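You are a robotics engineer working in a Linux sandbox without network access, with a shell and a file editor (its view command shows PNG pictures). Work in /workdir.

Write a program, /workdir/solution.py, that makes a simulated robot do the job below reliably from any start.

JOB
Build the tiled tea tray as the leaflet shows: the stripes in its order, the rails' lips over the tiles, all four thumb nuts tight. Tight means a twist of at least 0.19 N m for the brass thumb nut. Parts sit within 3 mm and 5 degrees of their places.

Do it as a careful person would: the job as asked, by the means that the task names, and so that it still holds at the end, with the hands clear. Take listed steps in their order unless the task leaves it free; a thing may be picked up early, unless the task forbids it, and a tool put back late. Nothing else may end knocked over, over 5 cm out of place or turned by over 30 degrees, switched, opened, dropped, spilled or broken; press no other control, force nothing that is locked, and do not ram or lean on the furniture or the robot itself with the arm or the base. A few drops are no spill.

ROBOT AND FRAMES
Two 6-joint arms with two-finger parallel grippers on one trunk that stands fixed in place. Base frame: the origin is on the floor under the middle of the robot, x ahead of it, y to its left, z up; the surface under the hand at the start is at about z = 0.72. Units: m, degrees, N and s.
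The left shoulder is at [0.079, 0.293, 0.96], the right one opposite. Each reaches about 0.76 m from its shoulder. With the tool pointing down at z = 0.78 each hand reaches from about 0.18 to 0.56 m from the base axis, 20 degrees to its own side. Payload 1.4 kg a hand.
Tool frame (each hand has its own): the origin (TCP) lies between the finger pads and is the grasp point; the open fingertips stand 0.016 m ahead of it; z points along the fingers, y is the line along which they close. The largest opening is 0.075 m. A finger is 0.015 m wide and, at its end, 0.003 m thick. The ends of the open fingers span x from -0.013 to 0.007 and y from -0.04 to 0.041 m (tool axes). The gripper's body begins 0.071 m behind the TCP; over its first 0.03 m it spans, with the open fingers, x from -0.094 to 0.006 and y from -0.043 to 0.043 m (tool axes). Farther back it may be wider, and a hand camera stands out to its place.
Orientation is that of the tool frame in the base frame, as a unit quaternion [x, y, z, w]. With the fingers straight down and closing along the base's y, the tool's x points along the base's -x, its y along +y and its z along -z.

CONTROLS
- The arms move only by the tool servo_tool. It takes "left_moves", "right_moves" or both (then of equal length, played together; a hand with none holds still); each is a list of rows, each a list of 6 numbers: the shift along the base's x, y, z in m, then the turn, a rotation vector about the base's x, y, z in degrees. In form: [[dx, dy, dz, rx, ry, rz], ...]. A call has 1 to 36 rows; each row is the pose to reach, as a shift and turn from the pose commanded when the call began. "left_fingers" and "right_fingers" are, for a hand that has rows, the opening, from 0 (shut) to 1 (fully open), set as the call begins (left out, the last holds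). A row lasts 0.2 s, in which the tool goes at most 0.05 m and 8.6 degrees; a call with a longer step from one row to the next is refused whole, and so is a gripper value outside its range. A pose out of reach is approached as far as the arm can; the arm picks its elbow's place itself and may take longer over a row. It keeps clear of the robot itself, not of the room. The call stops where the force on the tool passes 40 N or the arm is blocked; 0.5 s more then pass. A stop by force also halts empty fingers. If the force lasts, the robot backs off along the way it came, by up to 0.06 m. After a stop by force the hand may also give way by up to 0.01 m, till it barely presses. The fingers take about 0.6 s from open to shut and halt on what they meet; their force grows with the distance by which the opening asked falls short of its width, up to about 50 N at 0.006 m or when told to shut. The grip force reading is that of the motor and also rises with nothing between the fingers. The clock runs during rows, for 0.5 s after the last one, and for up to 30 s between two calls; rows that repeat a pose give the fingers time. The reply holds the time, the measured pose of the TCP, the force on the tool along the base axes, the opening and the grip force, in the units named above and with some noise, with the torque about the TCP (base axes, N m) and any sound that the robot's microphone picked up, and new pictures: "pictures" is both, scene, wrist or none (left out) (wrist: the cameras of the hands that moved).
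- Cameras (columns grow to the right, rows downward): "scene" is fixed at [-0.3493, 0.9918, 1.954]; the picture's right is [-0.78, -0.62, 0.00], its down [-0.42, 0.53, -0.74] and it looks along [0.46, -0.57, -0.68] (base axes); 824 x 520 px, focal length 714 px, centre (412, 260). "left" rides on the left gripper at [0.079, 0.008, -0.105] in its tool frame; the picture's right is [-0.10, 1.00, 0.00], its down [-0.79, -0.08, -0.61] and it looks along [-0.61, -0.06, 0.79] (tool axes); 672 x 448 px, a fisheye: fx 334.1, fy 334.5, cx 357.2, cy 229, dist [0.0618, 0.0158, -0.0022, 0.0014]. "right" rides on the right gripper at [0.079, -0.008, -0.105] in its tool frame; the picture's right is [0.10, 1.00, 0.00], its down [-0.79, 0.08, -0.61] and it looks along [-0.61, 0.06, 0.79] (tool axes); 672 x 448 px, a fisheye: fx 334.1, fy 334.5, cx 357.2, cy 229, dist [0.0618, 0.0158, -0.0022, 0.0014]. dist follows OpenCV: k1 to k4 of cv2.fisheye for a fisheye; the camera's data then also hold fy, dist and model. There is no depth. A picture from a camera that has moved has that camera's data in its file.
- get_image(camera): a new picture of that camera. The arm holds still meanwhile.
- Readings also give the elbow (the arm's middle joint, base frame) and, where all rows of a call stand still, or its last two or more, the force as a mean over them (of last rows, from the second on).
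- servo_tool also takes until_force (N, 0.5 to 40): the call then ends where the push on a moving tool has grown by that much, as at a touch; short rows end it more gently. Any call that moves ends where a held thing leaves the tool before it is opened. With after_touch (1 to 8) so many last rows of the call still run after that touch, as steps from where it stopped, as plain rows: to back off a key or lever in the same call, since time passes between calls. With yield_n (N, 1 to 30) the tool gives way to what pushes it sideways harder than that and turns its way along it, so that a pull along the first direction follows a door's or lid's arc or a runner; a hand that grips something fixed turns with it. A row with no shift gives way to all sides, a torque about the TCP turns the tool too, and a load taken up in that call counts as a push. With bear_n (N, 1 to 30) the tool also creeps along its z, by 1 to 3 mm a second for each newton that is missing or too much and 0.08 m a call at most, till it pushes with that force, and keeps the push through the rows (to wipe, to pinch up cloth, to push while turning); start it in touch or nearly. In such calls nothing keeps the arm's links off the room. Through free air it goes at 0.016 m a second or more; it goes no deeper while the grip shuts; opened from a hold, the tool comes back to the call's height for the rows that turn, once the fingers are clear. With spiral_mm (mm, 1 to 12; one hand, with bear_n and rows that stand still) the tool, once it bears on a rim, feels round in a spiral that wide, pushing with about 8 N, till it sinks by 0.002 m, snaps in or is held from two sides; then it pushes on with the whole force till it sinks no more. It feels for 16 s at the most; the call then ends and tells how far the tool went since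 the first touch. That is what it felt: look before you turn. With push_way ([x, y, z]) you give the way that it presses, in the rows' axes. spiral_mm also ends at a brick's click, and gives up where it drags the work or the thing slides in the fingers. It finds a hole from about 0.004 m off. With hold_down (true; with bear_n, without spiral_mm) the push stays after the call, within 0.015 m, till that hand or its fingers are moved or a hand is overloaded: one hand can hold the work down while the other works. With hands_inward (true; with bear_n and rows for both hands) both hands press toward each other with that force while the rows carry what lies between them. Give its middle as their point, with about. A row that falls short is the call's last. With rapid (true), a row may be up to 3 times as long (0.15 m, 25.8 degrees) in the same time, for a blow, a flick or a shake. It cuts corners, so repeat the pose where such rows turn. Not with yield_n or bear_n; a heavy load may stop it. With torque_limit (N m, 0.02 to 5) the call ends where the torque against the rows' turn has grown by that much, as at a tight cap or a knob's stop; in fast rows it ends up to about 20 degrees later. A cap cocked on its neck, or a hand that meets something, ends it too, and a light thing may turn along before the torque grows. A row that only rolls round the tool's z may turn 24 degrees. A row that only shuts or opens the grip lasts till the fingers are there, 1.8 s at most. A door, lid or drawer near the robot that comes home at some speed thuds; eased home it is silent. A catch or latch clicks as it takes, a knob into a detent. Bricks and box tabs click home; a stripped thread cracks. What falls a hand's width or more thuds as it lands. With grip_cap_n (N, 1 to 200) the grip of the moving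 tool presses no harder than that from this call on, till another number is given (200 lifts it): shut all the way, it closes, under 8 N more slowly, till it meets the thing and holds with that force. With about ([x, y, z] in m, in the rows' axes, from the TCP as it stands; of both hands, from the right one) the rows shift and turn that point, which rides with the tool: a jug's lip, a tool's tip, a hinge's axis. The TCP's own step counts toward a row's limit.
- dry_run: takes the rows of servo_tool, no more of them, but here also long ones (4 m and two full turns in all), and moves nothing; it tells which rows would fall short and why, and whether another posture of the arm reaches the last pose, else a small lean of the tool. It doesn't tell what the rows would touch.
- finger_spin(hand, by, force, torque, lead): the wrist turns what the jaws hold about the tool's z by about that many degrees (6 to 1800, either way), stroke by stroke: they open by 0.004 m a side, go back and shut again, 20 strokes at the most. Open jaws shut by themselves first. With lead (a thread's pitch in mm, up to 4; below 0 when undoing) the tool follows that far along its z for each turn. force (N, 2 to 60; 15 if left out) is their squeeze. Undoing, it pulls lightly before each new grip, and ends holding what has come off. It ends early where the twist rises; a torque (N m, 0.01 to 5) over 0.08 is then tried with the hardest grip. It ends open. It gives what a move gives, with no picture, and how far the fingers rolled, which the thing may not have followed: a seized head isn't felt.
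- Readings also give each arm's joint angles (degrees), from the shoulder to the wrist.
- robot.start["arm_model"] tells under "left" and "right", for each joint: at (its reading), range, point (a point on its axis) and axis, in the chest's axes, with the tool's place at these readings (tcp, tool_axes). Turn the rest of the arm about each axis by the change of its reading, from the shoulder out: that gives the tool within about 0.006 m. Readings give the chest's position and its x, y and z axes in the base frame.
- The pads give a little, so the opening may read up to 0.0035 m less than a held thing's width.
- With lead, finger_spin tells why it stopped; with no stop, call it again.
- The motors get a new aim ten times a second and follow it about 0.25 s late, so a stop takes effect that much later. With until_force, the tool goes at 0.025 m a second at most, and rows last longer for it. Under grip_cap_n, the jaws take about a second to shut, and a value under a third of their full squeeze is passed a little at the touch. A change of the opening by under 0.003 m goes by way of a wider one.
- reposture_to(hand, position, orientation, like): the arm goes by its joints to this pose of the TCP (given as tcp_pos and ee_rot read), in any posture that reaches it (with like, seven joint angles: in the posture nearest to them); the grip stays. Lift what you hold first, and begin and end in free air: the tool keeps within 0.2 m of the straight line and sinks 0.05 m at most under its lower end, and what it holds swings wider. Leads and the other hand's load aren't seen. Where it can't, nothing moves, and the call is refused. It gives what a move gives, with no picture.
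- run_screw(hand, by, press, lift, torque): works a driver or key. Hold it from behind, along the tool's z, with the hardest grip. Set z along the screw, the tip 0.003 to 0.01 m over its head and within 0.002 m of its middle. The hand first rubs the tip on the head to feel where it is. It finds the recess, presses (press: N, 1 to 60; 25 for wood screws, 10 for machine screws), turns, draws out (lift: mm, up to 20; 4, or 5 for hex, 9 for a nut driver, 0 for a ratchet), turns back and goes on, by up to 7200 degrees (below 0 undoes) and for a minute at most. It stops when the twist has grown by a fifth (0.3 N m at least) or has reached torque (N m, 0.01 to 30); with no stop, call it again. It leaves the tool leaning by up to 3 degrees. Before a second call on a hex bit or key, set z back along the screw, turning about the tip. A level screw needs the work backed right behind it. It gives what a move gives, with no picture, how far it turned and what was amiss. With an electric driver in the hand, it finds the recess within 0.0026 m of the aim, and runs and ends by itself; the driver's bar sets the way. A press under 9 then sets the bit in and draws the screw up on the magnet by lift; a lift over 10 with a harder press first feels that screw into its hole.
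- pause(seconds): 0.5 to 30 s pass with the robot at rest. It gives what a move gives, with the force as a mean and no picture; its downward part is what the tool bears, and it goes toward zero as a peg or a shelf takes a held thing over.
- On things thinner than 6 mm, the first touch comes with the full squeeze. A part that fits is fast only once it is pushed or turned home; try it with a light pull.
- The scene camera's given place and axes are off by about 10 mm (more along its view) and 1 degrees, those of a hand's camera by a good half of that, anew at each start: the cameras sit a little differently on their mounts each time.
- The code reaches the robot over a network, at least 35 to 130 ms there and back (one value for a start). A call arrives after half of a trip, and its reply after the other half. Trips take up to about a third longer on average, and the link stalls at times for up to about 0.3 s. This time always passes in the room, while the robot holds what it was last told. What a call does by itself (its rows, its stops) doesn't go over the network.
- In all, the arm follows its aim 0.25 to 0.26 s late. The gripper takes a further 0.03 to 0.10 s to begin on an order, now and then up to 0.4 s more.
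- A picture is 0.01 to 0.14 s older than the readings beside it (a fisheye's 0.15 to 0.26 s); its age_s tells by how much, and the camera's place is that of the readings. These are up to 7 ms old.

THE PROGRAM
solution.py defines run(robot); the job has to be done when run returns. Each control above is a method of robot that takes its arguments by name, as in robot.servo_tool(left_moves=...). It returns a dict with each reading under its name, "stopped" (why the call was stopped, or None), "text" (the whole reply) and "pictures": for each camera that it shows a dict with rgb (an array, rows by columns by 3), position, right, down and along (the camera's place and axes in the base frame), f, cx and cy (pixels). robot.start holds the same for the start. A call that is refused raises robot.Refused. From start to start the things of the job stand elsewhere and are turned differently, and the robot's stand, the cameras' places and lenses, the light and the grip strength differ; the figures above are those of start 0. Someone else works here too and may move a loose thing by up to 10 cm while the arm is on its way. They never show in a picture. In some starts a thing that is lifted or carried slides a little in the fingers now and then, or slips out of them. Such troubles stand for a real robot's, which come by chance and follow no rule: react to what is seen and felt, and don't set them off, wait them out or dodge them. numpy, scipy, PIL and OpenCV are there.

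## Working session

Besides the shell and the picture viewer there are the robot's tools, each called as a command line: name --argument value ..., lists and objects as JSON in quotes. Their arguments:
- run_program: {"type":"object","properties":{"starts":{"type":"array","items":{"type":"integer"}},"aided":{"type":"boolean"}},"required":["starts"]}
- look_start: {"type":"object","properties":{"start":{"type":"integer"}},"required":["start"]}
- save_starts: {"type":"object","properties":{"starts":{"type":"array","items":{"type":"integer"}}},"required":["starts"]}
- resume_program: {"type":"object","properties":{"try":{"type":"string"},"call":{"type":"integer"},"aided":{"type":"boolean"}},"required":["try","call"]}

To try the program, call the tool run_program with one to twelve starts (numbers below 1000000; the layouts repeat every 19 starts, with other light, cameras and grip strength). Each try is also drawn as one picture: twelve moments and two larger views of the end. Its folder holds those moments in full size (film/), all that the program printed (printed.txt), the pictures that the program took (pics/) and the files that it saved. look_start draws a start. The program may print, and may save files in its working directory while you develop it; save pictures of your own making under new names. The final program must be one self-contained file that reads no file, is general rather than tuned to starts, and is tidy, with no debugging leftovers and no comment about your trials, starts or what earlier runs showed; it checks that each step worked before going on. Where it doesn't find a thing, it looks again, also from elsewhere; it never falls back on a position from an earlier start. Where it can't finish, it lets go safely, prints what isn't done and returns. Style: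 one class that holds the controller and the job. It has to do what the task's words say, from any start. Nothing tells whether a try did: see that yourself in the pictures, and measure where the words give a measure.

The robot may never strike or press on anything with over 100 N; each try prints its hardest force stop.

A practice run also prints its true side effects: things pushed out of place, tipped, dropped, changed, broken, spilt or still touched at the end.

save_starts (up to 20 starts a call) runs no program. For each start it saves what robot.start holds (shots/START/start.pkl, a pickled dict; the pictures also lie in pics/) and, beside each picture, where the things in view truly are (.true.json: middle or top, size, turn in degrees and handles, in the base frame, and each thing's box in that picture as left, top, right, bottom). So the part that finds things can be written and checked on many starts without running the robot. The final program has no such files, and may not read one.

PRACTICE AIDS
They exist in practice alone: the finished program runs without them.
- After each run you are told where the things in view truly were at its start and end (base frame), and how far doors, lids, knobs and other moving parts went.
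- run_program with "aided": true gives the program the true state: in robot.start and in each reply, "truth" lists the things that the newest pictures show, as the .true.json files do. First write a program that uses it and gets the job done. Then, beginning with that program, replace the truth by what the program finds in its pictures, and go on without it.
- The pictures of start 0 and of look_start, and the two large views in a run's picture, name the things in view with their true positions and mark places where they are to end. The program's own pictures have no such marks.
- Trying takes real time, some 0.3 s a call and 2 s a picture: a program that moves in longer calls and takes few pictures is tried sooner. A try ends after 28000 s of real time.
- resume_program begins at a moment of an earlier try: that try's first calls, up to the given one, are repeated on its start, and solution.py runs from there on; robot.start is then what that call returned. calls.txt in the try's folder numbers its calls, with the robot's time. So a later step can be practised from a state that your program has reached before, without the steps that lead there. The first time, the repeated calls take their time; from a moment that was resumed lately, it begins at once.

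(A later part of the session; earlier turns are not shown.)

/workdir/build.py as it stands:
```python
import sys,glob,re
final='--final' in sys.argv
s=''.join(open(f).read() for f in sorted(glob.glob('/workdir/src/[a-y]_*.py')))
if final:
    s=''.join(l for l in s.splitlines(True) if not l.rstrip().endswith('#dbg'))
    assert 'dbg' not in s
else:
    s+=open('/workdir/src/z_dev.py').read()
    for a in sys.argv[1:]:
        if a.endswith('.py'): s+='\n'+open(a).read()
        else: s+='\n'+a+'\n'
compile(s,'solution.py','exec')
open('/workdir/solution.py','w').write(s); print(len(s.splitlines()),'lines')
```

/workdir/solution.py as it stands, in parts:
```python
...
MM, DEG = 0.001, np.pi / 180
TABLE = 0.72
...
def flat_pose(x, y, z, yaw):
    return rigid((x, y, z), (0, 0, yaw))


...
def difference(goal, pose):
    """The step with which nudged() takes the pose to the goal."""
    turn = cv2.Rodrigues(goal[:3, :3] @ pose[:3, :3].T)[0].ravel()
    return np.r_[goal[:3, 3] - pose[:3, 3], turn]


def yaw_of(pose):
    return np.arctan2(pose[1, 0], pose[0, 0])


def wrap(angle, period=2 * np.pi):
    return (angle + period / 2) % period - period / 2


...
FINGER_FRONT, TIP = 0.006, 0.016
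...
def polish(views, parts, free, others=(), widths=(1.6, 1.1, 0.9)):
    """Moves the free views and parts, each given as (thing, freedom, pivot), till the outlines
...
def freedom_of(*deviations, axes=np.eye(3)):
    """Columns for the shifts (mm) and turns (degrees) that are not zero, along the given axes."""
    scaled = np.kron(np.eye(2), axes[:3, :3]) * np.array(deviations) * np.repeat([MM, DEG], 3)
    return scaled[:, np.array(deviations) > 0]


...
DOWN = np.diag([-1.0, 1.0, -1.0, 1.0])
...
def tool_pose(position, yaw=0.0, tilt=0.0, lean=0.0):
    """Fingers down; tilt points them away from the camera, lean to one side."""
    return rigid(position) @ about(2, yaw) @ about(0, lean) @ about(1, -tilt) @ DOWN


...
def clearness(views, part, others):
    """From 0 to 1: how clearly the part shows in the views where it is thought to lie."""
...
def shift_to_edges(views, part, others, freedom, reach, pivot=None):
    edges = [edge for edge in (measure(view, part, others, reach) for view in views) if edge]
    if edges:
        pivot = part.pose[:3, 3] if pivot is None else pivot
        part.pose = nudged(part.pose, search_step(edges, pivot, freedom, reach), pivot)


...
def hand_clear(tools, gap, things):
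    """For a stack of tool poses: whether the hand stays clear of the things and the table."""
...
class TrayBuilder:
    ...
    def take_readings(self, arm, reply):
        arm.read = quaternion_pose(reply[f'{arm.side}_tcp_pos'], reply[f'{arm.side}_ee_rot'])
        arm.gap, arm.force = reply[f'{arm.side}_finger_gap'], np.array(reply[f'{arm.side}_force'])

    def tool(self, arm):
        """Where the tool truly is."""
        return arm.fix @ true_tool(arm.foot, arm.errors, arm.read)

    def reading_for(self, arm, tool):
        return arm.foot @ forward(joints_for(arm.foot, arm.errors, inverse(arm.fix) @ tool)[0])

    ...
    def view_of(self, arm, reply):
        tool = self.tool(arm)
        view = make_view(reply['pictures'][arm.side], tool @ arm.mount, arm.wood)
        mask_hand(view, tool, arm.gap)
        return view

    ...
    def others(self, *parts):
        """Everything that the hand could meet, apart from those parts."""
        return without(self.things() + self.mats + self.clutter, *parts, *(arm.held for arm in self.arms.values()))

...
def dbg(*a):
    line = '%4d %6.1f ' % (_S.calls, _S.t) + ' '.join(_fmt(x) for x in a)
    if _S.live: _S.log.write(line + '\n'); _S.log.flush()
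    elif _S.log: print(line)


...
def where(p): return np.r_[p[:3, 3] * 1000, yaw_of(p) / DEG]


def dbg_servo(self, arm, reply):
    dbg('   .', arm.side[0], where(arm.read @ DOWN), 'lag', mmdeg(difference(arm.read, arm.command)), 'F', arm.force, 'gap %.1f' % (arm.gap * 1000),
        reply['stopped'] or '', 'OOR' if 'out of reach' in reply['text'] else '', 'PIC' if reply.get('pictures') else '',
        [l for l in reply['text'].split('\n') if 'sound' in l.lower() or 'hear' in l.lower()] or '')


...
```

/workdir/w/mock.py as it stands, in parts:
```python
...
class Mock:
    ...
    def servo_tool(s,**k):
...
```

```bash
cd /workdir
cat > w/x5.py <<'E'
def MAIN(b):
    arm = b.arms['right']; nut = arm.held
    centre = nut.pose[:3, 3].copy()
    azimuth = np.arctan2(*(centre - arm.foot[:3, 3])[1::-1])
    def poses(tilt, z, yaws):
        out = []
        for yaw in yaws:
            p = tool_pose((0, 0, 0), azimuth + yaw * DEG, tilt * DEG)
            p[:3, 3] = np.r_[centre[:2], z + 0.004 + 0.003 * np.sin(tilt * DEG)] - TIP * p[:3, 2]
            out.append(p)
        return np.array(out)
    def play(ps, gap, wait=2, picture=False, **k):
        cmds = [arm.command] * wait + [b.reading_for(arm, p) for p in ps]
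        steps = [difference(c, arm.command) for c in cmds + cmds[-1:]]
        r = b.robot.servo_tool(right_moves=[(s / np.repeat([1, DEG], 3)).tolist() for s in steps], right_fingers=gap / 0.075, rapid=True,
                               **(dict(pictures='wrist') if picture else {}), **k)
        b.take_readings(arm, r)
        arm.command = arm.read if r['stopped'] else cmds[-1]
        dbg_servo(b, arm, r)
        dbg('      M', np.array(r['right_moment']) * 100, 'grip', r['right_finger_force'], 'tool', where(b.tool(arm) @ DOWN))
        return r
    arm.held = None
    z = centre[2]
    now = wrap(yaw_of(b.tool(arm) @ DOWN) - azimuth) / DEG
    dbg('start', centre * 1000, now)
    play(poses(0, z - 0.002, np.linspace(now, -85, 6)[1:]), 0.022)
    for tilt in (0, 8, 15):
        dbg('clear', tilt, ''.join('01'[int(c)] for c in hand_clear(poses(tilt, z - 0.006, np.arange(-100, 101, 10)), 0.033, b.others(nut))))
    tilt = 0
    for k in range(26):
        r = play(poses(tilt, z, np.linspace(wrap(yaw_of(arm.command @ DOWN) - azimuth) / DEG, 85, 10)[1:]), 0.033, picture=True)
        nut.pose = flat_pose(*centre[:2], z, 0)
        view = b.view_of(arm, r)
        shift_to_edges([view], nut, [], freedom_of(2, 2, 1, 0, 0, 0), 12)
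        polish([view], [nut], [(nut, freedom_of(2, 2, 2, 0, 0, 0), nut.pose[:3, 3].copy())])
        dbg('NUT', k, nut.pose[:3, 3] * 1000, clearness([view], nut, []))
        r = play(poses(tilt, z - 0.0015 * (k < 3), np.linspace(85, -85, 10)[1:]), 0.0225, wait=3, torque_limit=0.12)
        if r['stopped'] and k > 4:
            break
        z = max(z - 0.0004, TABLE + 0.039)
    for limit in (0.1, 0.2, 0.3, 0.5, 0.8):
        play(poses(tilt, z, np.linspace(wrap(yaw_of(arm.command @ DOWN) - azimuth) / DEG, 60, 10)[1:]), 0.033, picture=True)
        r = play(poses(tilt, z, np.linspace(60, -40, 26)[1:]), 0.0, wait=4, torque_limit=limit)
        dbg('LIMIT', limit, [l for l in r['text'].split('\n') if not l.startswith(('left', 'right_', 'chest'))])
E
python build.py w/x5.py "RESUME='/workdir/runs/009_start48/st/0148_on_nut.pkl'" && python -c "import ast;ast.parse(open('solution.py').read())"
```

```text
1911 lines
```

resume_program --try "009_start48" --call 148

```text
start 48: the program ran to its end; ended at 624 s after 63 calls; force stops 0; side effects: inlay base is still touched; picture: runs/010_start48/film.png
truly, at the start (base frame, m): walnut base board middle [0.485, -0.049, 0.746], turned -88.0 degrees; wide white tile middle [0.588, 0.192, 0.733], turned -90.0 degrees; narrow grey tile middle [0.665, 0.079, 0.729], turned 8.0 degrees; wide white tile middle [0.588, 0.319, 0.733], turned -90.0 degrees; narrow black tile middle [0.588, 0.279, 0.733], turned -90.0 degrees; wide beige tile middle [0.672, 0.239, 0.732], turned 90.0 degrees; narrow black tile middle [0.432, 0.199, 0.733], turned -90.0 degrees; wide white tile middle [0.432, 0.159, 0.733], turned -90.0 degrees; narrow grey tile middle [0.588, 0.359, 0.733], turned -90.0 degrees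; wide beige tile middle [0.432, 0.272, 0.733], turned -90.0 degrees; narrow grey tile middle [0.335, 0.295, 0.725], turned -2.0 degrees; wide white tile middle [0.432, 0.319, 0.733], turned -90.0 degrees; narrow black tile middle [0.432, 0.359, 0.733], turned -90.0 degrees; long rail middle [0.53, -0.28, 0.735], turned 0.0 degrees; handle bar middle [0.6, -0.403, 0.749], turned -90.0 degrees; long rail middle [0.53, -0.338, 0.735], turned 0.0 degrees
truly, at the end (base frame, m): walnut base board middle [0.485, -0.049, 0.746], turned -88.0 degrees; wide white tile middle [0.588, 0.192, 0.733], turned -90.0 degrees; narrow grey tile middle [0.665, 0.079, 0.729], turned 8.0 degrees; wide white tile middle [0.588, 0.319, 0.733], turned -90.0 degrees; narrow black tile middle [0.588, 0.279, 0.733], turned -90.0 degrees; wide beige tile middle [0.672, 0.239, 0.732], turned 90.0 degrees; narrow black tile middle [0.432, 0.199, 0.733], turned -90.0 degrees; wide white tile middle [0.432, 0.159, 0.733], turned -90.0 degrees; narrow grey tile middle [0.588, 0.359, 0.733], turned -90.0 degrees; wide beige tile middle [0.432, 0.272, 0.733], turned -90.0 degrees; narrow grey tile middle [0.335, 0.295, 0.725], turned -2.0 degrees; wide white tile middle [0.432, 0.319, 0.733], turned -90.0 degrees; narrow black tile middle [0.432, 0.359, 0.733], turned -90.0 degrees; long rail middle [0.4, -0.052, 0.74], turned 92.0 degrees; handle bar middle [0.479, 0.103, 0.768], turned -88.0 degrees; long rail middle [0.565, -0.047, 0.74], turned 92.0 degrees
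calls 211 t 623.7 wall 473 cpu 4
```

```bash
cd /workdir; cut -c1-200 runs/010_start48/log.txt | awk '/   \. r/{sub(/ *\. r /,"");printf "%s", $0; next} {sub(/^ *[0-9]+ +[0-9.]+ +/," "); print}' | sed 's/  */ /g' | cut -c1-330 | head -120
```

```text
 start [401.3 -202.3 766.0] -13.68
 149 362.9[404.6 -202.5 784.9 -69.4] lag [-2.4 1.8 3.0 0.5 -0.6 0.9] F [1.1 -2.9 20.1] gap 24.9 M [-11.0 2.0 6.0] grip 27.40 tool [398.7 -200.5 786.9 -68.1]
 clear 0 111110011110011111111
 clear 8 111111111111111111111
 clear 15 111111111111111111111
 150 366.8[401.7 -202.3 779.0 99.7] lag [-3.0 -0.0 -5.0 0.4 0.4 -0.0] F [2.7 0.7 -2.7] gap 32.5 PIC M [3.0 -4.0 -4.0] grip 0.10 tool [398.3 -202.4 781.0 100.9]
 NUT 0 [401.2 -202.8 766.1] 0.18
 151 369.8[403.1 -197.1 777.1 22.6] lag [0.0 0.0 0.0 0.0 0.0 0.0] F [-5.5 -1.8 1.1] gap 34.4 stopped in row 9 (right hand): the held thing left the tool; the commanded pose is now the measure M [3.0 -1.0 -2.0] grip 0.00 tool [398.1 -197.4 779.7 23.9]
 152 373.8[403.9 -202.4 782.7 99.8] lag [-0.8 -0.1 -0.9 -0.1 0.2 0.1] F [2.5 0.6 -1.0] gap 33.3 PIC M [-2.0 3.0 0.0] grip 0.00 tool [400.5 -202.5 784.7 101.1]
 NUT 1 [401.6 -202.5 764.8] 0.29
 153 378.5[405.9 -204.7 781.5 -70.0] lag [-1.1 -0.4 -0.5 0.1 0.3 0.2] F [0.4 -0.3 -1.1] gap 22.4 M [0.0 0.0 1.0] grip 0.10 tool [400.1 -202.7 783.6 -68.8]
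 154 381.8[404.4 -203.2 781.8 99.5] lag [-0.3 -0.9 -1.4 -0.2 0.5 -0.2] F [2.9 0.3 -0.7] gap 33.2 PIC M [1.0 2.0 2.0] grip 0.10 tool [401.0 -203.3 783.9 100.8]
 NUT 2 [403.8 -202.7 764.5] 0.07
 155 386.5[405.7 -205.3 781.0 -70.0] lag [-1.3 -1.0 -0.6 0.0 0.2 0.2] F [2.4 1.1 -1.0] gap 22.6 M [1.0 1.0 3.0] grip 0.10 tool [399.9 -203.3 783.1 -68.8]
 156 389.7[403.6 -204.7 781.6 99.7] lag [-1.1 -2.4 -1.2 -0.2 0.3 -0.1] F [-3.5 -2.5 0.3] gap 33.2 PIC M [0.0 0.0 -8.0] grip 0.10 tool [400.2 -204.7 783.7 100.9]
 NUT 3 [403.9 -202.4 763.9] 0.08
 157 393.3[405.6 -205.5 781.5 -69.9] lag [-1.5 -1.2 -1.2 0.2 0.0 0.4] F [1.5 0.1 -1.1] gap 22.4 M [-2.0 2.0 1.0] grip 0.00 tool [399.8 -203.5 783.6 -68.6]
 158 396.3[404.1 -203.1 782.4 99.8] lag [-0.6 -0.8 -0.0 0.0 0.2 0.1] F [-4.0 -2.3 1.9] gap 33.7 PIC M [-1.0 -4.0 6.0] grip 0.00 tool [400.6 -203.1 784.4 101.1]
 NUT 4 [400.2 -200.6 764.3] 0.03
 159 401.0[406.4 -205.4 782.0 -70.0] lag [-0.6 -1.1 -0.3 -0.0 0.1 0.2] F [2.2 0.5 -1.8] gap 22.3 M [5.0 0.0 2.0] grip 0.10 tool [400.6 -203.4 784.1 -68.8]
 160 404.3[404.1 -202.6 781.8 99.6] lag [-0.6 -0.3 -0.2 -0.2 0.2 -0.1] F [0.0 -1.4 -0.4] gap 33.3 PIC M [2.0 -2.0 -1.0] grip 0.10 tool [400.7 -202.7 783.8 100.8]
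 NUT 5 [404.2 -201.8 763.0] 0.08
 161 408.4[406.5 -205.3 781.5 -70.0] lag [-0.5 -1.0 -0.4 0.0 0.3 0.2] F [1.6 1.7 0.0] gap 22.3 M [2.0 3.0 -3.0] grip 0.00 tool [400.7 -203.3 783.6 -68.8]
 162 411.7[403.9 -203.1 780.5 99.7] lag [-0.8 -0.8 -1.1 -0.2 0.2 -0.1] F [2.6 1.4 -1.4] gap 33.5 PIC M [1.0 2.0 -5.0] grip 0.10 tool [400.5 -203.2 782.5 100.9]
 NUT 6 [404.3 -201.8 762.8] 0.09
 163 416.0[405.5 -205.4 780.9 -70.0] lag [-1.5 -1.1 -0.6 0.1 0.4 0.2] F [2.3 0.9 -0.5] gap 22.6 M [0.0 4.0 -1.0] grip 0.10 tool [399.7 -203.4 783.0 -68.8]
 164 419.2[403.9 -203.5 780.2 99.7] lag [-0.8 -1.2 -1.0 -0.1 0.4 -0.1] F [-0.1 -0.4 -2.2] gap 33.2 PIC M [5.0 1.0 -1.0] grip 0.00 tool [400.5 -203.6 782.2 100.9]
 NUT 7 [404.0 -201.4 762.3] 0.09
 165 423.8[406.4 -205.5 780.8 -70.0] lag [-0.6 -1.2 -0.3 0.2 0.0 0.2] F [-5.3 0.0 0.9] gap 22.4 M [2.0 -1.0 -5.0] grip 0.00 tool [400.6 -203.5 782.9 -68.8]
 166 426.8[404.5 -203.4 779.4 99.7] lag [-0.2 -1.1 -1.4 -0.2 0.3 -0.1] F [1.6 0.3 -0.4] gap 33.6 PIC M [-3.0 0.0 0.0] grip 0.00 tool [401.1 -203.5 781.4 100.9]
 NUT 8 [403.7 -201.3 762.1] 0.08
 167 431.1[405.8 -205.1 779.6 -69.9] lag [-1.2 -0.8 -1.1 0.0 0.3 0.4] F [1.0 0.1 -0.9] gap 22.3 M [1.0 -1.0 -2.0] grip 0.00 tool [400.0 -203.1 781.7 -68.6]
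 168 434.2[403.1 -203.6 779.4 99.9] lag [-1.5 -1.3 -1.0 -0.1 0.4 0.2] F [0.0 -1.1 0.3] gap 33.2 PIC M [0.0 1.0 -4.0] grip 0.00 tool [399.7 -203.7 781.4 101.2]
 NUT 9 [402.6 -201.5 762.4] 0.07
 169 439.3[405.2 -205.3 778.9 -70.0] lag [-1.8 -1.0 -1.4 0.1 0.1 0.3] F [1.8 0.4 -1.3] gap 22.6 M [2.0 -2.0 1.0] grip 0.10 tool [399.4 -203.3 781.0 -68.7]
 170 442.6[404.6 -203.2 778.8 99.6] lag [-0.0 -0.9 -1.2 -0.1 0.2 -0.1] F [0.9 0.0 -0.2] gap 33.4 PIC M [2.0 4.0 -2.0] grip 0.00 tool [401.2 -203.3 780.8 100.8]
 NUT 10 [402.8 -200.6 761.3] 0.07
 171 446.9[406.5 -205.5 779.2 -69.6] lag [-0.5 -1.2 -0.7 0.2 0.5 0.7] F [2.9 0.5 -1.0] gap 22.3 M [4.0 -1.0 -1.0] grip 0.00 tool [400.7 -203.5 781.3 -68.4]
 172 450.3[403.5 -203.0 778.2 99.9] lag [-1.1 -0.8 -1.4 -0.2 0.3 0.2] F [-0.4 -0.6 -2.0] gap 33.4 PIC M [3.0 -1.0 -1.0] grip 0.00 tool [400.1 -203.1 780.2 101.2]
 NUT 11 [402.3 -201.1 762.0] 0.05
 173 454.7[406.1 -205.0 778.5 -70.0] lag [-0.9 -0.7 -1.0 0.1 0.4 0.2] F [0.6 0.7 0.0] gap 22.4 M [0.0 0.0 -1.0] grip 0.10 tool [400.3 -203.0 780.6 -68.8]
 174 457.9[404.0 -203.1 777.4 99.8] lag [-0.6 -0.9 -1.8 -0.2 0.3 0.1] F [3.0 1.1 -0.9] gap 33.5 PIC M [-1.0 -1.0 -1.0] grip 0.00 tool [400.6 -203.2 779.4 101.1]
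 NUT 12 [401.3 -201.2 761.2] 0.04
 175 462.1[406.3 -205.2 777.7 -70.0] lag [-0.7 -0.9 -1.4 0.2 0.5 0.2] F [2.4 0.4 -0.6] gap 22.1 M [-1.0 4.0 3.0] grip 0.20 tool [400.6 -203.2 779.8 -68.8]
 176 465.3[404.5 -203.0 777.7 99.7] lag [-0.1 -0.8 -1.1 0.0 0.2 -0.1] F [-0.8 -0.5 -0.8] gap 33.5 PIC M [0.0 -1.0 3.0] grip 0.10 tool [401.1 -203.1 779.7 100.9]
 NUT 13 [402.3 -200.6 761.1] 0.09
 177 470.1[406.7 -205.6 778.7 -70.0] lag [-0.3 -1.3 -0.0 0.2 -0.0 0.2] F [-4.5 0.5 0.8] gap 22.5 M [-7.0 -5.0 -7.0] grip 0.00 tool [400.9 -203.6 780.8 -68.8]
 178 473.8[403.6 -203.1 777.5 99.8] lag [-1.0 -0.9 -0.9 -0.2 0.3 0.1] F [2.9 1.1 -1.9] gap 33.3 PIC M [-2.0 5.0 0.0] grip 0.00 tool [400.2 -203.2 779.5 101.1]
 NUT 14 [400.5 -201.6 760.4] 0.03
 179 478.6[405.6 -204.8 776.9 -70.0] lag [-1.4 -0.5 -1.4 0.1 0.1 0.2] F [1.2 0.3 -3.1] gap 22.4 M [0.0 -5.0 -1.0] grip 0.10 tool [399.9 -202.9 779.0 -68.8]
 180 481.9[403.7 -202.9 776.2 99.5] lag [-0.9 -0.7 -1.8 -0.1 0.4 -0.2] F [3.3 1.3 -1.7] gap 33.6 PIC M [-3.0 1.0 0.0] grip 0.10 tool [400.3 -203.0 778.2 100.8]
 NUT 15 [401.3 -201.3 760.9] 0.04
 181 486.0[406.4 -205.2 776.5 -70.0] lag [-0.6 -0.9 -1.4 0.2 0.0 0.2] F [3.2 1.4 -1.0] gap 22.4 M [-4.0 2.0 1.0] grip 0.00 tool [400.7 -203.2 778.6 -68.8]
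 182 489.3[403.4 -202.8 776.7 99.5] lag [-1.2 -0.6 -0.9 -0.2 0.2 -0.2] F [-0.5 -0.7 -0.5] gap 33.2 PIC M [-4.0 3.0 2.0] grip 0.10 tool [400.0 -202.9 778.7 100.8]
 NUT 16 [400.4 -201.6 760.4] 0.03
 183 494.0[405.5 -205.7 777.0 -70.0] lag [-1.5 -1.4 -0.5 0.1 0.3 0.2] F [1.6 0.3 -1.5] gap 22.3 M [4.0 4.0 1.0] grip 0.00 tool [399.8 -203.7 779.1 -68.8]
 184 497.3[403.7 -202.8 776.4 99.7] lag [-0.9 -0.6 -0.8 -0.2 0.4 -0.1] F [1.2 0.0 -1.7] gap 33.3 PIC M [2.0 -2.0 1.0] grip 0.20 tool [400.3 -202.9 778.4 100.9]
 NUT 17 [403.6 -204.3 758.8] 0.12
 185 501.6[406.3 -206.0 776.4 -70.0] lag [-0.7 -1.8 -0.7 0.3 -0.0 0.2] F [3.1 0.5 -1.1] gap 22.4 M [-2.0 4.0 2.0] grip 0.00 tool [400.6 -204.0 778.5 -68.8]
 186 504.8[404.4 -203.7 776.4 99.9] lag [-0.2 -1.5 -0.6 0.0 0.0 0.2] F [4.4 1.4 -1.8] gap 33.6 PIC M [-6.0 -1.0 -3.0] grip 0.20 tool [401.0 -203.8 778.4 101.2]
 NUT 18 [403.9 -199.7 759.7] 0.08
 187 509.9[406.0 -204.7 775.2 -69.9] lag [-1.0 -0.5 -1.7 0.1 0.3 0.4] F [1.6 0.9 -0.3] gap 22.4 M [-4.0 0.0 3.0] grip 0.00 tool [400.3 -202.8 777.3 -68.6]
 188 513.2[404.3 -204.2 775.9 99.8] lag [-0.3 -2.0 -1.1 -0.2 0.3 0.1] F [2.0 0.8 -0.1] gap 33.8 PIC M [-6.0 5.0 -2.0] grip 0.00 tool [400.9 -204.3 777.9 101.1]
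 NUT 19 [402.5 -200.7 759.5] 0.08
 189 517.1[406.5 -205.5 776.0 -69.9] lag [-0.5 -1.3 -0.9 0.3 0.1 0.4] F [4.6 1.1 -3.1] gap 22.3 M [-5.0 1.0 7.0] grip 0.10 tool [400.8 -203.5 778.1 -68.6]
 190 520.2[403.0 -203.8 775.7 99.5] lag [-1.6 -1.6 -1.3 -0.2 0.3 -0.2] F [1.7 0.8 -1.6] gap 33.7 PIC M [-3.0 2.0 -2.0] grip 0.00 tool [399.7 -203.9 777.7 100.8]
 NUT 20 [400.2 -201.4 760.1] 0.04
 191 523.9[405.8 -204.8 775.7 -70.0] lag [-1.2 -0.6 -1.2 0.1 0.3 0.2] F [2.5 0.4 -1.2] gap 22.5 M [0.0 0.0 2.0] grip 0.00 tool [400.1 -202.9 777.8 -68.8]
 192 527.1[403.8 -203.4 775.7 99.8] lag [-0.8 -1.2 -1.3 -0.1 0.4 0.1] F [0.9 0.0 -1.7] gap 33.4 PIC M [-2.0 -4.0 -4.0] grip 0.10 tool [400.5 -203.5 777.7 101.1]
 NUT 21 [403.6 -199.8 759.6] 0.09
 193 532.3[406.1 -205.4 776.2 -70.0] lag [-0.9 -1.2 -0.7 0.1 0.4 0.2] F [1.1 -0.3 -1.9] gap 22.5 M [-1.0 1.0 3.0] grip 0.10 tool [400.4 -203.4 778.3 -68.8]
 194 535.3[403.7 -202.3 775.0 99.8] lag [-0.9 -0.1 -2.0 -0.2 0.3 0.1] F [2.3 0.9 -1.0] gap 33.6 PIC M [0.0 3.0 0.0] grip 0.00 tool [400.4 -202.4 777.0 101.1]
 NUT 22 [400.8 -200.7 759.5] 0.04
 195 539.8[406.8 -205.6 775.5 -70.0] lag [-0.2 -1.4 -1.4 0.1 0.3 0.2] F [1.0 -0.5 -1.1] gap 22.5 M [1.0 1.0 1.0] grip 0.00 tool [401.1 -203.6 777.6 -68.8]
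 196 543.1[403.9 -203.1 776.1 99.7] lag [-0.7 -0.9 -0.9 -0.3 0.1 -0.1] F [3.8 2.2 -2.9] gap 33.5 PIC M [-4.0 -2.0 -4.0] grip 0.00 tool [400.6 -203.2 778.1 100.9]
 NUT 23 [401.2 -200.8 759.6] 0.06
 197 547.4[406.6 -204.1 775.9 -69.8] lag [-0.4 0.1 -1.0 -0.0 0.3 0.5] F [5.0 1.1 -2.6] gap 22.6 M [1.0 10.0 1.0] grip 0.10 tool [400.9 -202.2 778.0 -68.5]
 198 550.6[403.5 -202.8 775.9 99.5] lag [-1.1 -0.6 -1.1 -0.3 0.3 -0.2] F [2.3 0.4 -0.2] gap 33.4 PIC M [-1.0 4.0 0.0] grip 0.00 tool [400.2 -202.9 777.9 100.8]
 NUT 24 [402.6 -199.9 759.5] 0.09
 199 555.4[406.6 -205.4 776.1 -70.1] lag [-0.4 -1.2 -0.8 0.1 0.1 0.2] F [2.7 0.0 -1.5] gap 22.4 M [-1.0 3.0 1.0] grip 0.10 tool [400.9 -203.4 778.2 -68.9]
 200 558.6[403.9 -202.9 776.3 99.7] lag [-0.7 -0.7 -0.7 -0.3 0.1 -0.1] F [-2.7 -1.6 0.2] gap 33.2 PIC M [3.0 2.0 6.0] grip 0.00 tool [400.5 -203.0 778.3 100.9]
 NUT 25 [397.8 -202.1 759.1] 0.05
 201 563.1[406.4 -205.3 776.0 -70.1] lag [-0.6 -1.1 -0.9 0.1 0.0 0.2] F [4.6 1.6 -2.6] gap 22.3 M [-7.0 6.0 -3.0] grip 0.10 tool [400.7 -203.4 778.1 -68.9]
 202 566.3[404.0 -203.2 775.7 74.7] lag [-1.0 -1.3 -0.9 -0.1 0.2 0.0] F [-4.1 -2.2 1.6] gap 33.6 PIC M [3.0 -5.0 -5.0] grip 0.00 tool [400.3 -203.6 778.1 76.0]
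 203 577.3[406.8 -204.1 775.7 -24.4] lag [-0.1 -1.0 -0.7 0.2 -0.2 0.9] F [1.1 1.7 -0.1] gap 4.5 M [-25.0 3.0 11.0] grip 54.00 tool [401.1 -203.3 778.3 -23.1]
 LIMIT 0.10 ['t: 577.3', "right joints allow a turn about the tool's z of: [80.0, -160.0]"]
 204 580.5[404.8 -203.5 775.5 74.8] lag [-0.2 -1.6 -1.1 0.1 0.2 0.1] F [2.4 1.3 -0.6] gap 32.9 PIC M [4.0 5.0 1.0] grip 0.00 tool [401.0 -203.9 777.9 76.1]
 205 591.0[407.0 -203.8 776.0 -24.4] lag [0.1 -0.7 -0.4 -0.1 -0.1 0.9] F [2.9 1.4 0.4] gap 4.9 M [-12.0 7.0 12.0] grip 53.50 tool [401.3 -203.0 778.6 -23.1]
 LIMIT 0.20 ['t: 591.0', "right joints allow a turn about the tool's z of: [80.0, -160.0]"]
 206 594.3[404.4 -202.8 775.6 74.7] lag [-0.6 -0.9 -1.0 -0.2 0.4 0.0] F [-0.2 -0.2 0.5] gap 32.7 PIC M [4.0 3.0 -4.0] grip 0.10 tool [400.7 -203.2 778.0 76.0]
 207 603.2[407.6 -204.2 775.6 -24.4] lag [0.7 -1.1 -0.8 -0.1 -0.2 0.9] F [3.5 0.9 0.2] gap 4.9 M [-17.0 0.0 10.0] grip 54.20 tool [401.9 -203.4 778.2 -23.1]
 LIMIT 0.30 ['t: 603.2', "right joints allow a turn about the tool's z of: [80.0, -160.0]"]
 208 606.4[403.1 -202.7 775.0 74.6] lag [-1.9 -0.8 -1.6 -0.3 0.3 -0.1] F [-1.0 0.0 -1.7] gap 32.9 PIC M [1.0 -1.0 0.0] grip 0.00 tool [399.4 -203.1 777.4 75.8]
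 209 613.5[406.8 -203.8 775.3 -24.5] lag [-0.1 -0.7 -1.1 -0.1 0.1 0.8] F [3.2 0.5 -0.2] gap 5.0 M [-8.0 -5.0 13.0] grip 54.00 tool [401.1 -203.0 777.9 -23.2]
 LIMIT 0.50 ['t: 613.5', "right joints allow a turn about the tool's z of: [80.0, -160.0]"]
 210 616.8[403.7 -203.0 776.4 74.7] lag [-1.3 -1.1 -0.2 -0.2 0.5 0.0] F [2.2 1.2 -0.3] gap 33.0 PIC M [0.0 2.0 -3.0] grip 0.00 tool [400.0 -203.4 778.8 76.0]
 211 623.7[406.9 -204.0 775.9 -24.5] lag [-0.0 -0.9 -0.5 -0.0 0.2 0.8] F [5.6 1.7 0.1] gap 5.0 M [-1.0 15.0 15.0] grip 53.90 tool [401.2 -203.2 778.6 -23.2]
 LIMIT 0.80 ['t: 623.7', "right joints allow a turn about the tool's z of: [80.0, -160.0]"]
```

```bash
cd /workdir && python w/v.py 009_start48 146:220,90,260,220 148:220,90,260,220 150:220,90,260,220 010_start48 150:220,90,260,220 152:220,90,260,220 154:220,90,260,220 -s 2 -c 3 -n && echo ok
```

```text
ok
```

View /workdir/w/a.png

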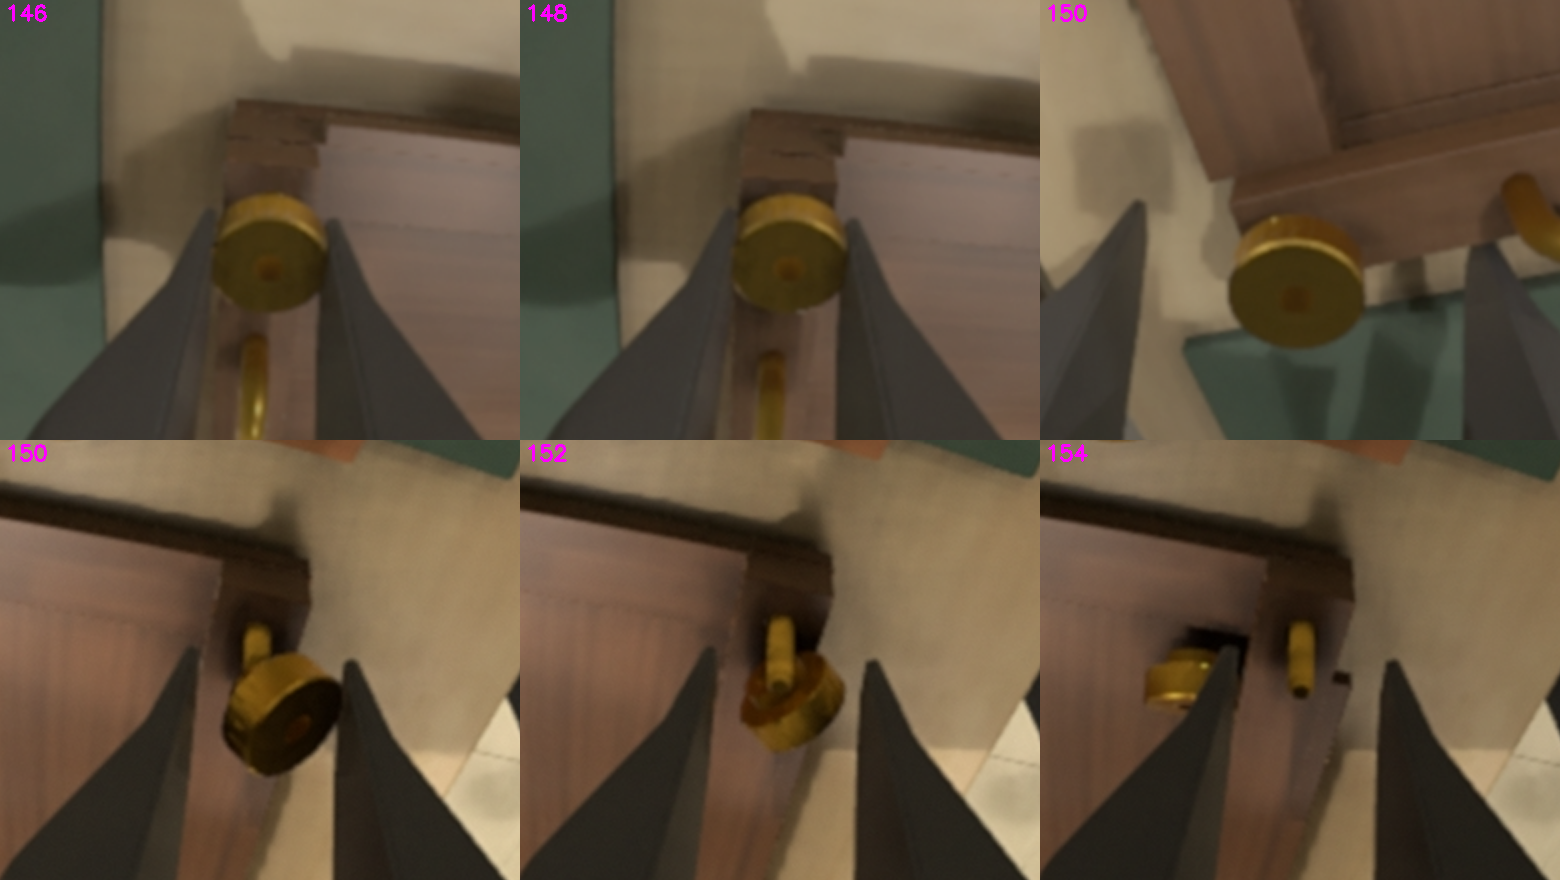

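```bash
cd /workdir && ls runs/010_start48 runs/010_start48/film runs/010_start48/pics | head -40; python - <<'E'
import cv2,glob
a=cv2.imread('/workdir/runs/010_start48/film.png'); print(a.shape)
cv2.imwrite('/workdir/w/a.png',cv2.resize(a,None,fx=1500/a.shape[1],fy=1500/a.shape[1],interpolation=cv2.INTER_AREA))
E
```

```text
runs/010_start48:
calls.txt
film
film.png
log.txt
pics
printed.txt
replies.pkl
solution.py
st

runs/010_start48/film:
00_0s.png
01_29s.png
02_58s.png
03_86s.png
04_141s.png
05_177s.png
06_211s.png
07_261s.png
08_324s.png
09_404s.png
10_505s.png
11_624s.png

runs/010_start48/pics:
181_right.json
181_right.png
184_right.json
184_right.png
186_right.json
186_right.png
188_right.json
188_right.png
191_right.json
191_right.png
193_right.json
193_right.png
195_right.json
195_right.png
(1000, 1280, 3)
```

View /workdir/w/a.png

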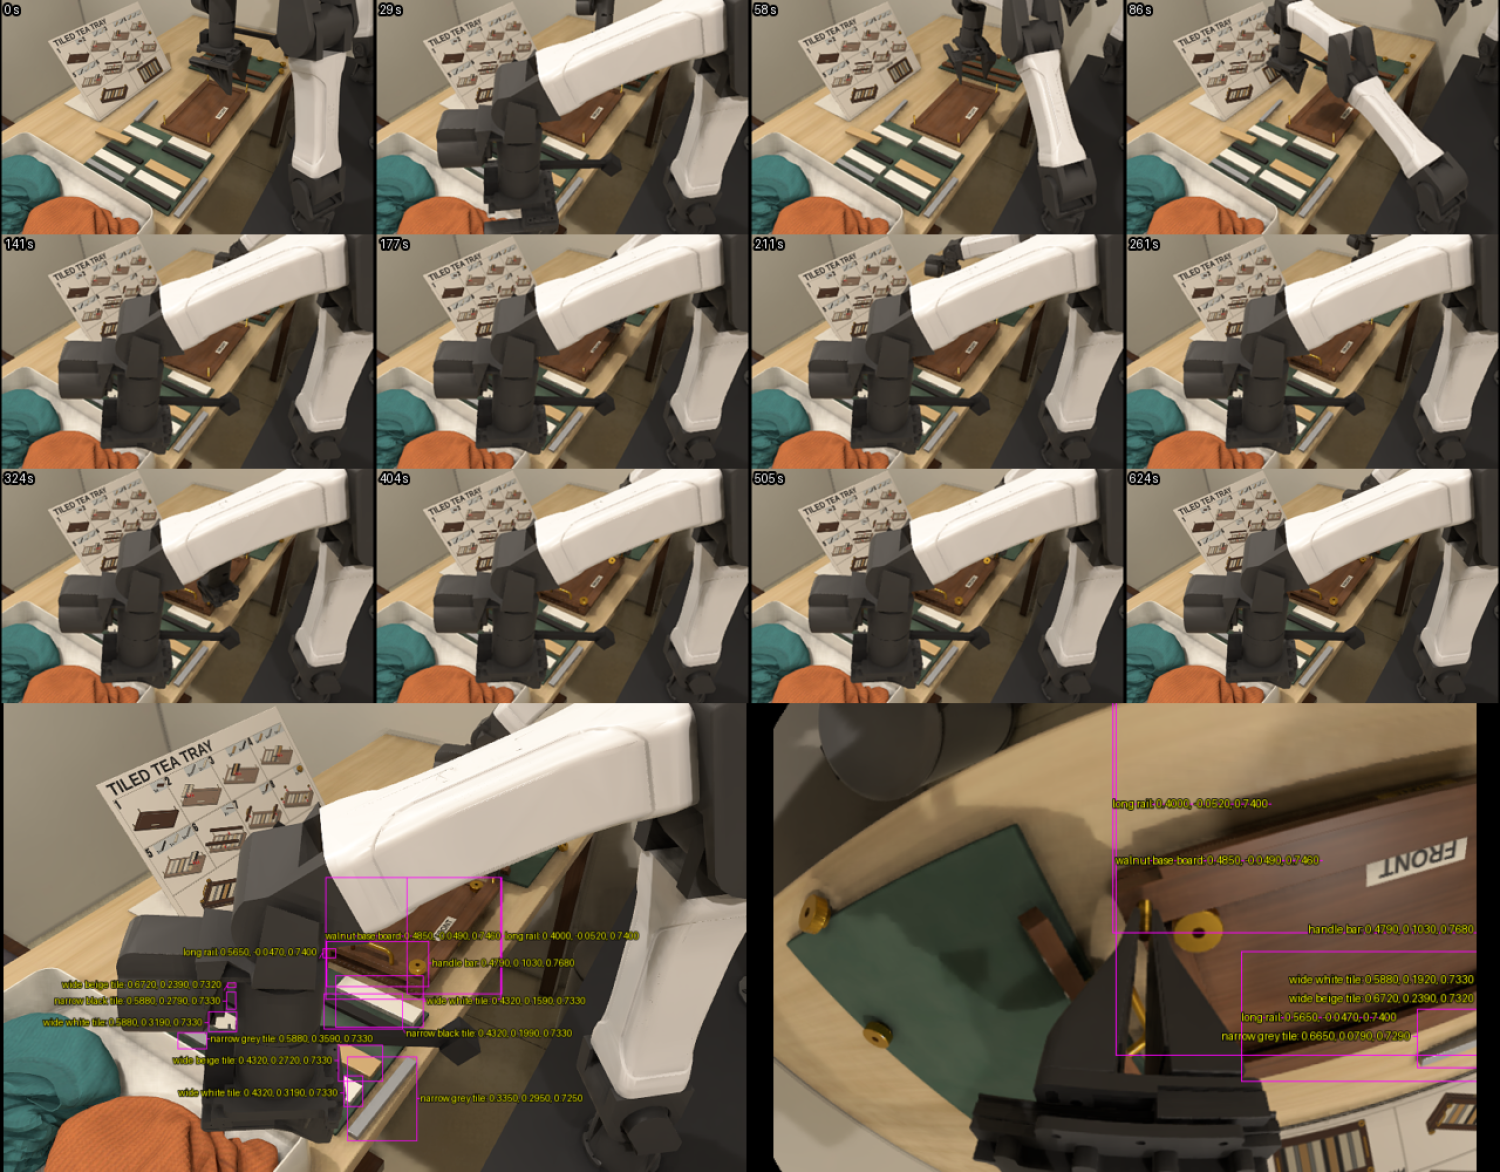

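```bash
cd /workdir; for s in 40 41 42 46 49 51; do echo "== $s"; grep -B3 "TROUBLE" runs/009_start$s/log.txt | grep -v "^--\|   \. " | sed 's/board 0.*focus/focus/; s/board 1.*focus/focus/; s/look \[[^]]*\]//' | cut -c1-150 | grep "TROUBLE\|focus\|PLAN" | head -14; done
```

```text
== 40
  98  244.1 PLAN tile-white [550.5 416.3 728.0 -1.1] left cost 0.19 off -30.00 rot [0.0 0.0 0.0] spot None
  99  248.4  fix [0.1 1.6 0.9] focus 0.06 [546.7 415.6 728.0 -0.8] tilt 0.00
  99  248.4 TROUBLE 6 the tile is not where it was
 140  354.6 PLAN tile-beige [350.8 492.4 718.4 -1.3] left cost 2.31 off -56.51 rot [0.0 -24.0 0.0] spot None
 141  359.4 TROUBLE 8 the left hand was stopped
 142  360.4 PLAN tile-beige [350.8 492.4 718.4 -1.3] left cost 2.31 off -56.51 rot [0.0 -24.0 0.0] spot None
 143  362.6  fix [-4.5 2.7 3.6] focus 0.20 [351.5 492.7 720.0 -1.2] tilt 0.00
 143  362.6 TROUBLE 8 the tile is not where it was
 203  493.2 PLAN rail [479.9 -239.1 728.0 179.0] right cost 0.21 off 80.00 rot [0.0 -0.0 180.0] spot None
 204  497.7  fix [1.9 -0.9 -0.6] focus 0.20 [480.8 -239.5 728.0 178.8] tilt 0.00
 204  497.7 TROUBLE 13 the rail is not where it was
 211  528.9  fix [-0.7 0.9 -0.5] focus 0.10 [511.1 25.8 733.0 -87.4] tilt 0.00
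 211  528.9 TROUBLE 13 the rail is not where it was
 219  576.1  fix [-1.5 -0.1 -0.5] focus 0.12 [508.4 22.8 758.3 92.1] tilt 6.47
== 41
 111  294.7 TROUBLE 15 the bar does not go over its studs
 155  375.7 TROUBLE 15 the bar does not go over its studs
 198  455.3 TROUBLE 15 the bar does not go over its studs
 245  539.3 TROUBLE 15 the bar does not go over its studs
== 42
  39  151.2 TROUBLE 1 the left hand was stopped
 159  387.7  fix [0.8 0.7 -1.6] focus 0.53 [361.2 -72.3 733.4 179.1] tilt 1.03
 159  387.7 TROUBLE 11 the tile is out of reach
 160  400.6 TROUBLE 11 the tile is out of reach
 161  410.7 TROUBLE 11 the tile is out of reach
 162  421.9 TROUBLE 11 the tile is out of reach
== 46
  49  171.6  fix [-1.5 -1.8 -1.2] focus 0.63 [388.9 94.8 733.0 91.3] tilt 0.00
  49  171.6 TROUBLE 14 the rail is out of reach
  50  180.0 TROUBLE 14 the rail is out of reach
  51  188.2 TROUBLE 14 the rail is out of reach
  52  196.8 TROUBLE 14 the rail is out of reach
== 49
  28  128.5  fix [2.3 -0.0 -0.6] focus 0.00 [500.2 -325.9 728.0 1.1] tilt 0.00
  28  128.5 TROUBLE 13 the rail is not where it was
== 51
 138  334.7 PLAN tile-beige [584.0 304.9 728.1 4.0] left cost 0.35 off -32.23 rot [0.0 -8.0 0.0] spot None
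 139  340.1  fix [-0.6 1.2 1.0] focus 0.10 [583.7 304.7 728.0 4.3] tilt 0.00
 139  340.1 TROUBLE 8 the tile is not where it was
 142  348.8 PLAN tile-beige [571.2 303.2 728.8 4.3] left cost 0.35 off -32.23 rot [0.0 -8.0 0.0] spot None
 143  353.6  fix [-6.4 -1.5 0.9] focus 0.24 [571.0 303.3 728.0 4.4] tilt 0.00
 143  353.6 TROUBLE 8 the tile is not where it was
 162  390.6 PLAN tile-grey [589.8 216.9 728.5 4.2] left cost 0.87 off -34.41 rot [0.0 -16.0 0.0] spot None
 163  394.9  fix [-1.1 -0.3 0.7] focus 0.08 [589.8 216.8 728.0 4.2] tilt 0.00
 163  394.9 TROUBLE 9 the tile is not where it was
 166  403.6 PLAN tile-grey [589.9 216.2 728.4 4.2] left cost 0.87 off -34.41 rot [0.0 -16.0 0.0] spot None
 167  407.9  fix [-1.2 0.2 1.3] focus 0.09 [589.9 216.5 728.0 4.0] tilt 0.00
 167  407.9 TROUBLE 9 the tile is not where it was
 170  416.5 PLAN tile-grey [593.0 216.1 729.3 4.2] left cost 0.86 off -34.41 rot [0.0 -16.0 0.0] spot None
 171  421.0  fix [3.6 1.1 -1.2] focus 0.04 [594.5 216.4 728.0 4.6] tilt 0.00
```

```bash
cd /workdir && cat w/s5.py; cat w/layouts.txt | head -30 | cut -c1-220
```

```text
from lib import *
ims=[]; out={}
for a in sys.argv[1:]:
    s=int(a.split('start')[-1]) if 'start' in a else int(a)
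    b,(sight,shots)=state(states(a if 'start' in a else '005_start%d'%s,'shots')[0])
    for arm in b.arms.values(): arm.errors=np.r_[arm.errors,0,0][:22]
    b.board=make_part('board',pose=b.board.pose); b.clutter=[]
    t0=time.time(); o=b.board.pose@rigid((0,.11,0))
    views,plan=b.take_stock(sight,shots); parts=b.parts; out[s]=b
    T=[tpose(t) for t in truth(s%19)]; tb=[t for t in T if t.kind=='board'][0]
    M=b.board.pose@inverse(tb.pose); back=o@rigid((0,-.11,0))@inverse(b.board.pose)
    print('==',s,len(parts),b.missing(),'time %.1f'%(time.time()-t0),mmdeg(difference(tb.pose,b.board.pose)))
    im=cv2.resize(plan_rgb(plan),None,fx=1.4,fy=1.4)
    inv=inverse(o)@back
    def px(P): q=apply(inv,P); return np.c_[(q[:,0]+.64)/.002+.5,(.31-q[:,1])/.002-.5]*1.4
    for p in parts:
        t=min(T,key=lambda t:norm((M@t.pose)[:3,3]-p.pose[:3,3])); d=mmdeg(difference(M@t.pose,p.pose))
        ok=name_of(t)==name_of(p) and norm(d[:2])<5
        if not ok and p.kind not in('nut','bar') or p.merit<.55 or p.pose[2,2]<.999 or ok and abs(d[2])>1: print('  ',name_of(p),'%.2f'%p.merit,d[:3] if ok else where(p.pose),'tilt %.1f'%(np.arccos(p.pose[2,2])/DEG))
        cv2.polylines(im,[px(apply(p.pose,np.c_[rectangle(*p.size[:2]/2),np.zeros(4)])).round().astype(np.int32)],True,(0,255,0) if ok else (255,0,255),1)
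    for m in b.mats+b.clutter:
      for lo,hi in m.boxes: cv2.polylines(im,[px(apply(m.pose,np.array([(lo[0],lo[1],0),(hi[0],lo[1],0),(hi[0],hi[1],0),(lo[0],hi[1],0)]))).round().astype(np.int32)],True,(255,255,0),1)
    ims.append(im)
    pickle.dump(vars(b),open('w/world%d.pkl'%(s%19),'wb'))
cv2.imwrite('w/a.png',mont(ims,2))
--- 0
   handle bar [0.55, -0.403, 0.749] [0.023, 0.188, 0.041] -90.0 0 [0.728, 0.769]
   long rail [0.48, -0.338, 0.735] [0.33, 0.028, 0.014] 0.0 0 [0.728, 0.742]
   long rail [0.48, -0.28, 0.735] [0.33, 0.028, 0.014] 0.0 0 [0.728, 0.742]
   narrow black tile [0.378, 0.353, 0.733] [0.016, 0.14, 0.01] -89.0 0 [0.728, 0.738]
   narrow black tile [0.381, 0.193, 0.733] [0.016, 0.14, 0.01] -89.0 0 [0.728, 0.738]
   narrow black tile [0.536, 0.275, 0.733] [0.016, 0.14, 0.01] -89.0 0 [0.728, 0.738]
   narrow grey tile [0.38, 0.226, 0.733] [0.016, 0.14, 0.01] -89.0 0 [0.728, 0.738]
   narrow grey tile [0.534, 0.355, 0.733] [0.016, 0.14, 0.01] -89.0 0 [0.728, 0.738]
   narrow grey tile [0.6, 0.121, 0.731] [0.016, 0.14, 0.01] -112.0 10 [0.72, 0.742]
   walnut base board [0.42, -0.06, 0.746] [0.33, 0.188, 0.052] -90.0 0 [0.72, 0.772]
   wide beige tile [0.38, 0.266, 0.733] [0.03, 0.14, 0.01] -89.0 0 [0.728, 0.738]
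   wide beige tile [0.662, 0.246, 0.725] [0.03, 0.14, 0.01] -5.0 0 [0.72, 0.73]
   wide white tile [0.379, 0.313, 0.733] [0.03, 0.14, 0.01] -89.0 0 [0.728, 0.738]
   wide white tile [0.382, 0.153, 0.733] [0.03, 0.14, 0.01] -89.0 0 [0.728, 0.738]
   wide white tile [0.535, 0.315, 0.733] [0.03, 0.14, 0.01] -89.0 0 [0.728, 0.738]
   wide white tile [0.537, 0.188, 0.733] [0.03, 0.14, 0.01] -89.0 0 [0.728, 0.738]
--- 1
   handle bar [0.21, -0.709, 0.749] [0.023, 0.188, 0.041] -135.0 0 [0.728, 0.769]
   long rail [0.207, -0.614, 0.735] [0.33, 0.028, 0.014] -45.0 0 [0.728, 0.742]
   long rail [0.248, -0.573, 0.735] [0.33, 0.028, 0.014] -45.0 0 [0.728, 0.742]
   narrow black tile [0.517, -0.165, 0.733] [0.016, 0.14, 0.01] -135.0 0 [0.728, 0.738]
   narrow black tile [0.63, -0.052, 0.733] [0.016, 0.14, 0.01] -135.0 0 [0.728, 0.738]
   narrow black tile [0.684, -0.219, 0.733] [0.016, 0.14, 0.01] -135.0 0 [0.728, 0.738]
   narrow grey tile [0.538, -0.383, 0.725] [0.016, 0.14, 0.01] 148.0 0 [0.72, 0.73]
   narrow grey tile [0.54, -0.142, 0.733] [0.016, 0.14, 0.01] -135.0 0 [0.728, 0.738]
   narrow grey tile [0.74, -0.162, 0.733] [0.016, 0.14, 0.01] -135.0 0 [0.728, 0.738]
   walnut base board [0.361, -0.375, 0.746] [0.33, 0.188, 0.052] -135.0 0 [0.72, 0.772]
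   wide beige tile [0.568, -0.113, 0.733] [0.03, 0.14, 0.01] -135.0 0 [0.728, 0.738]
   wide beige tile [0.655, -0.247, 0.733] [0.03, 0.14, 0.01] -135.0 0 [0.728, 0.738]
```

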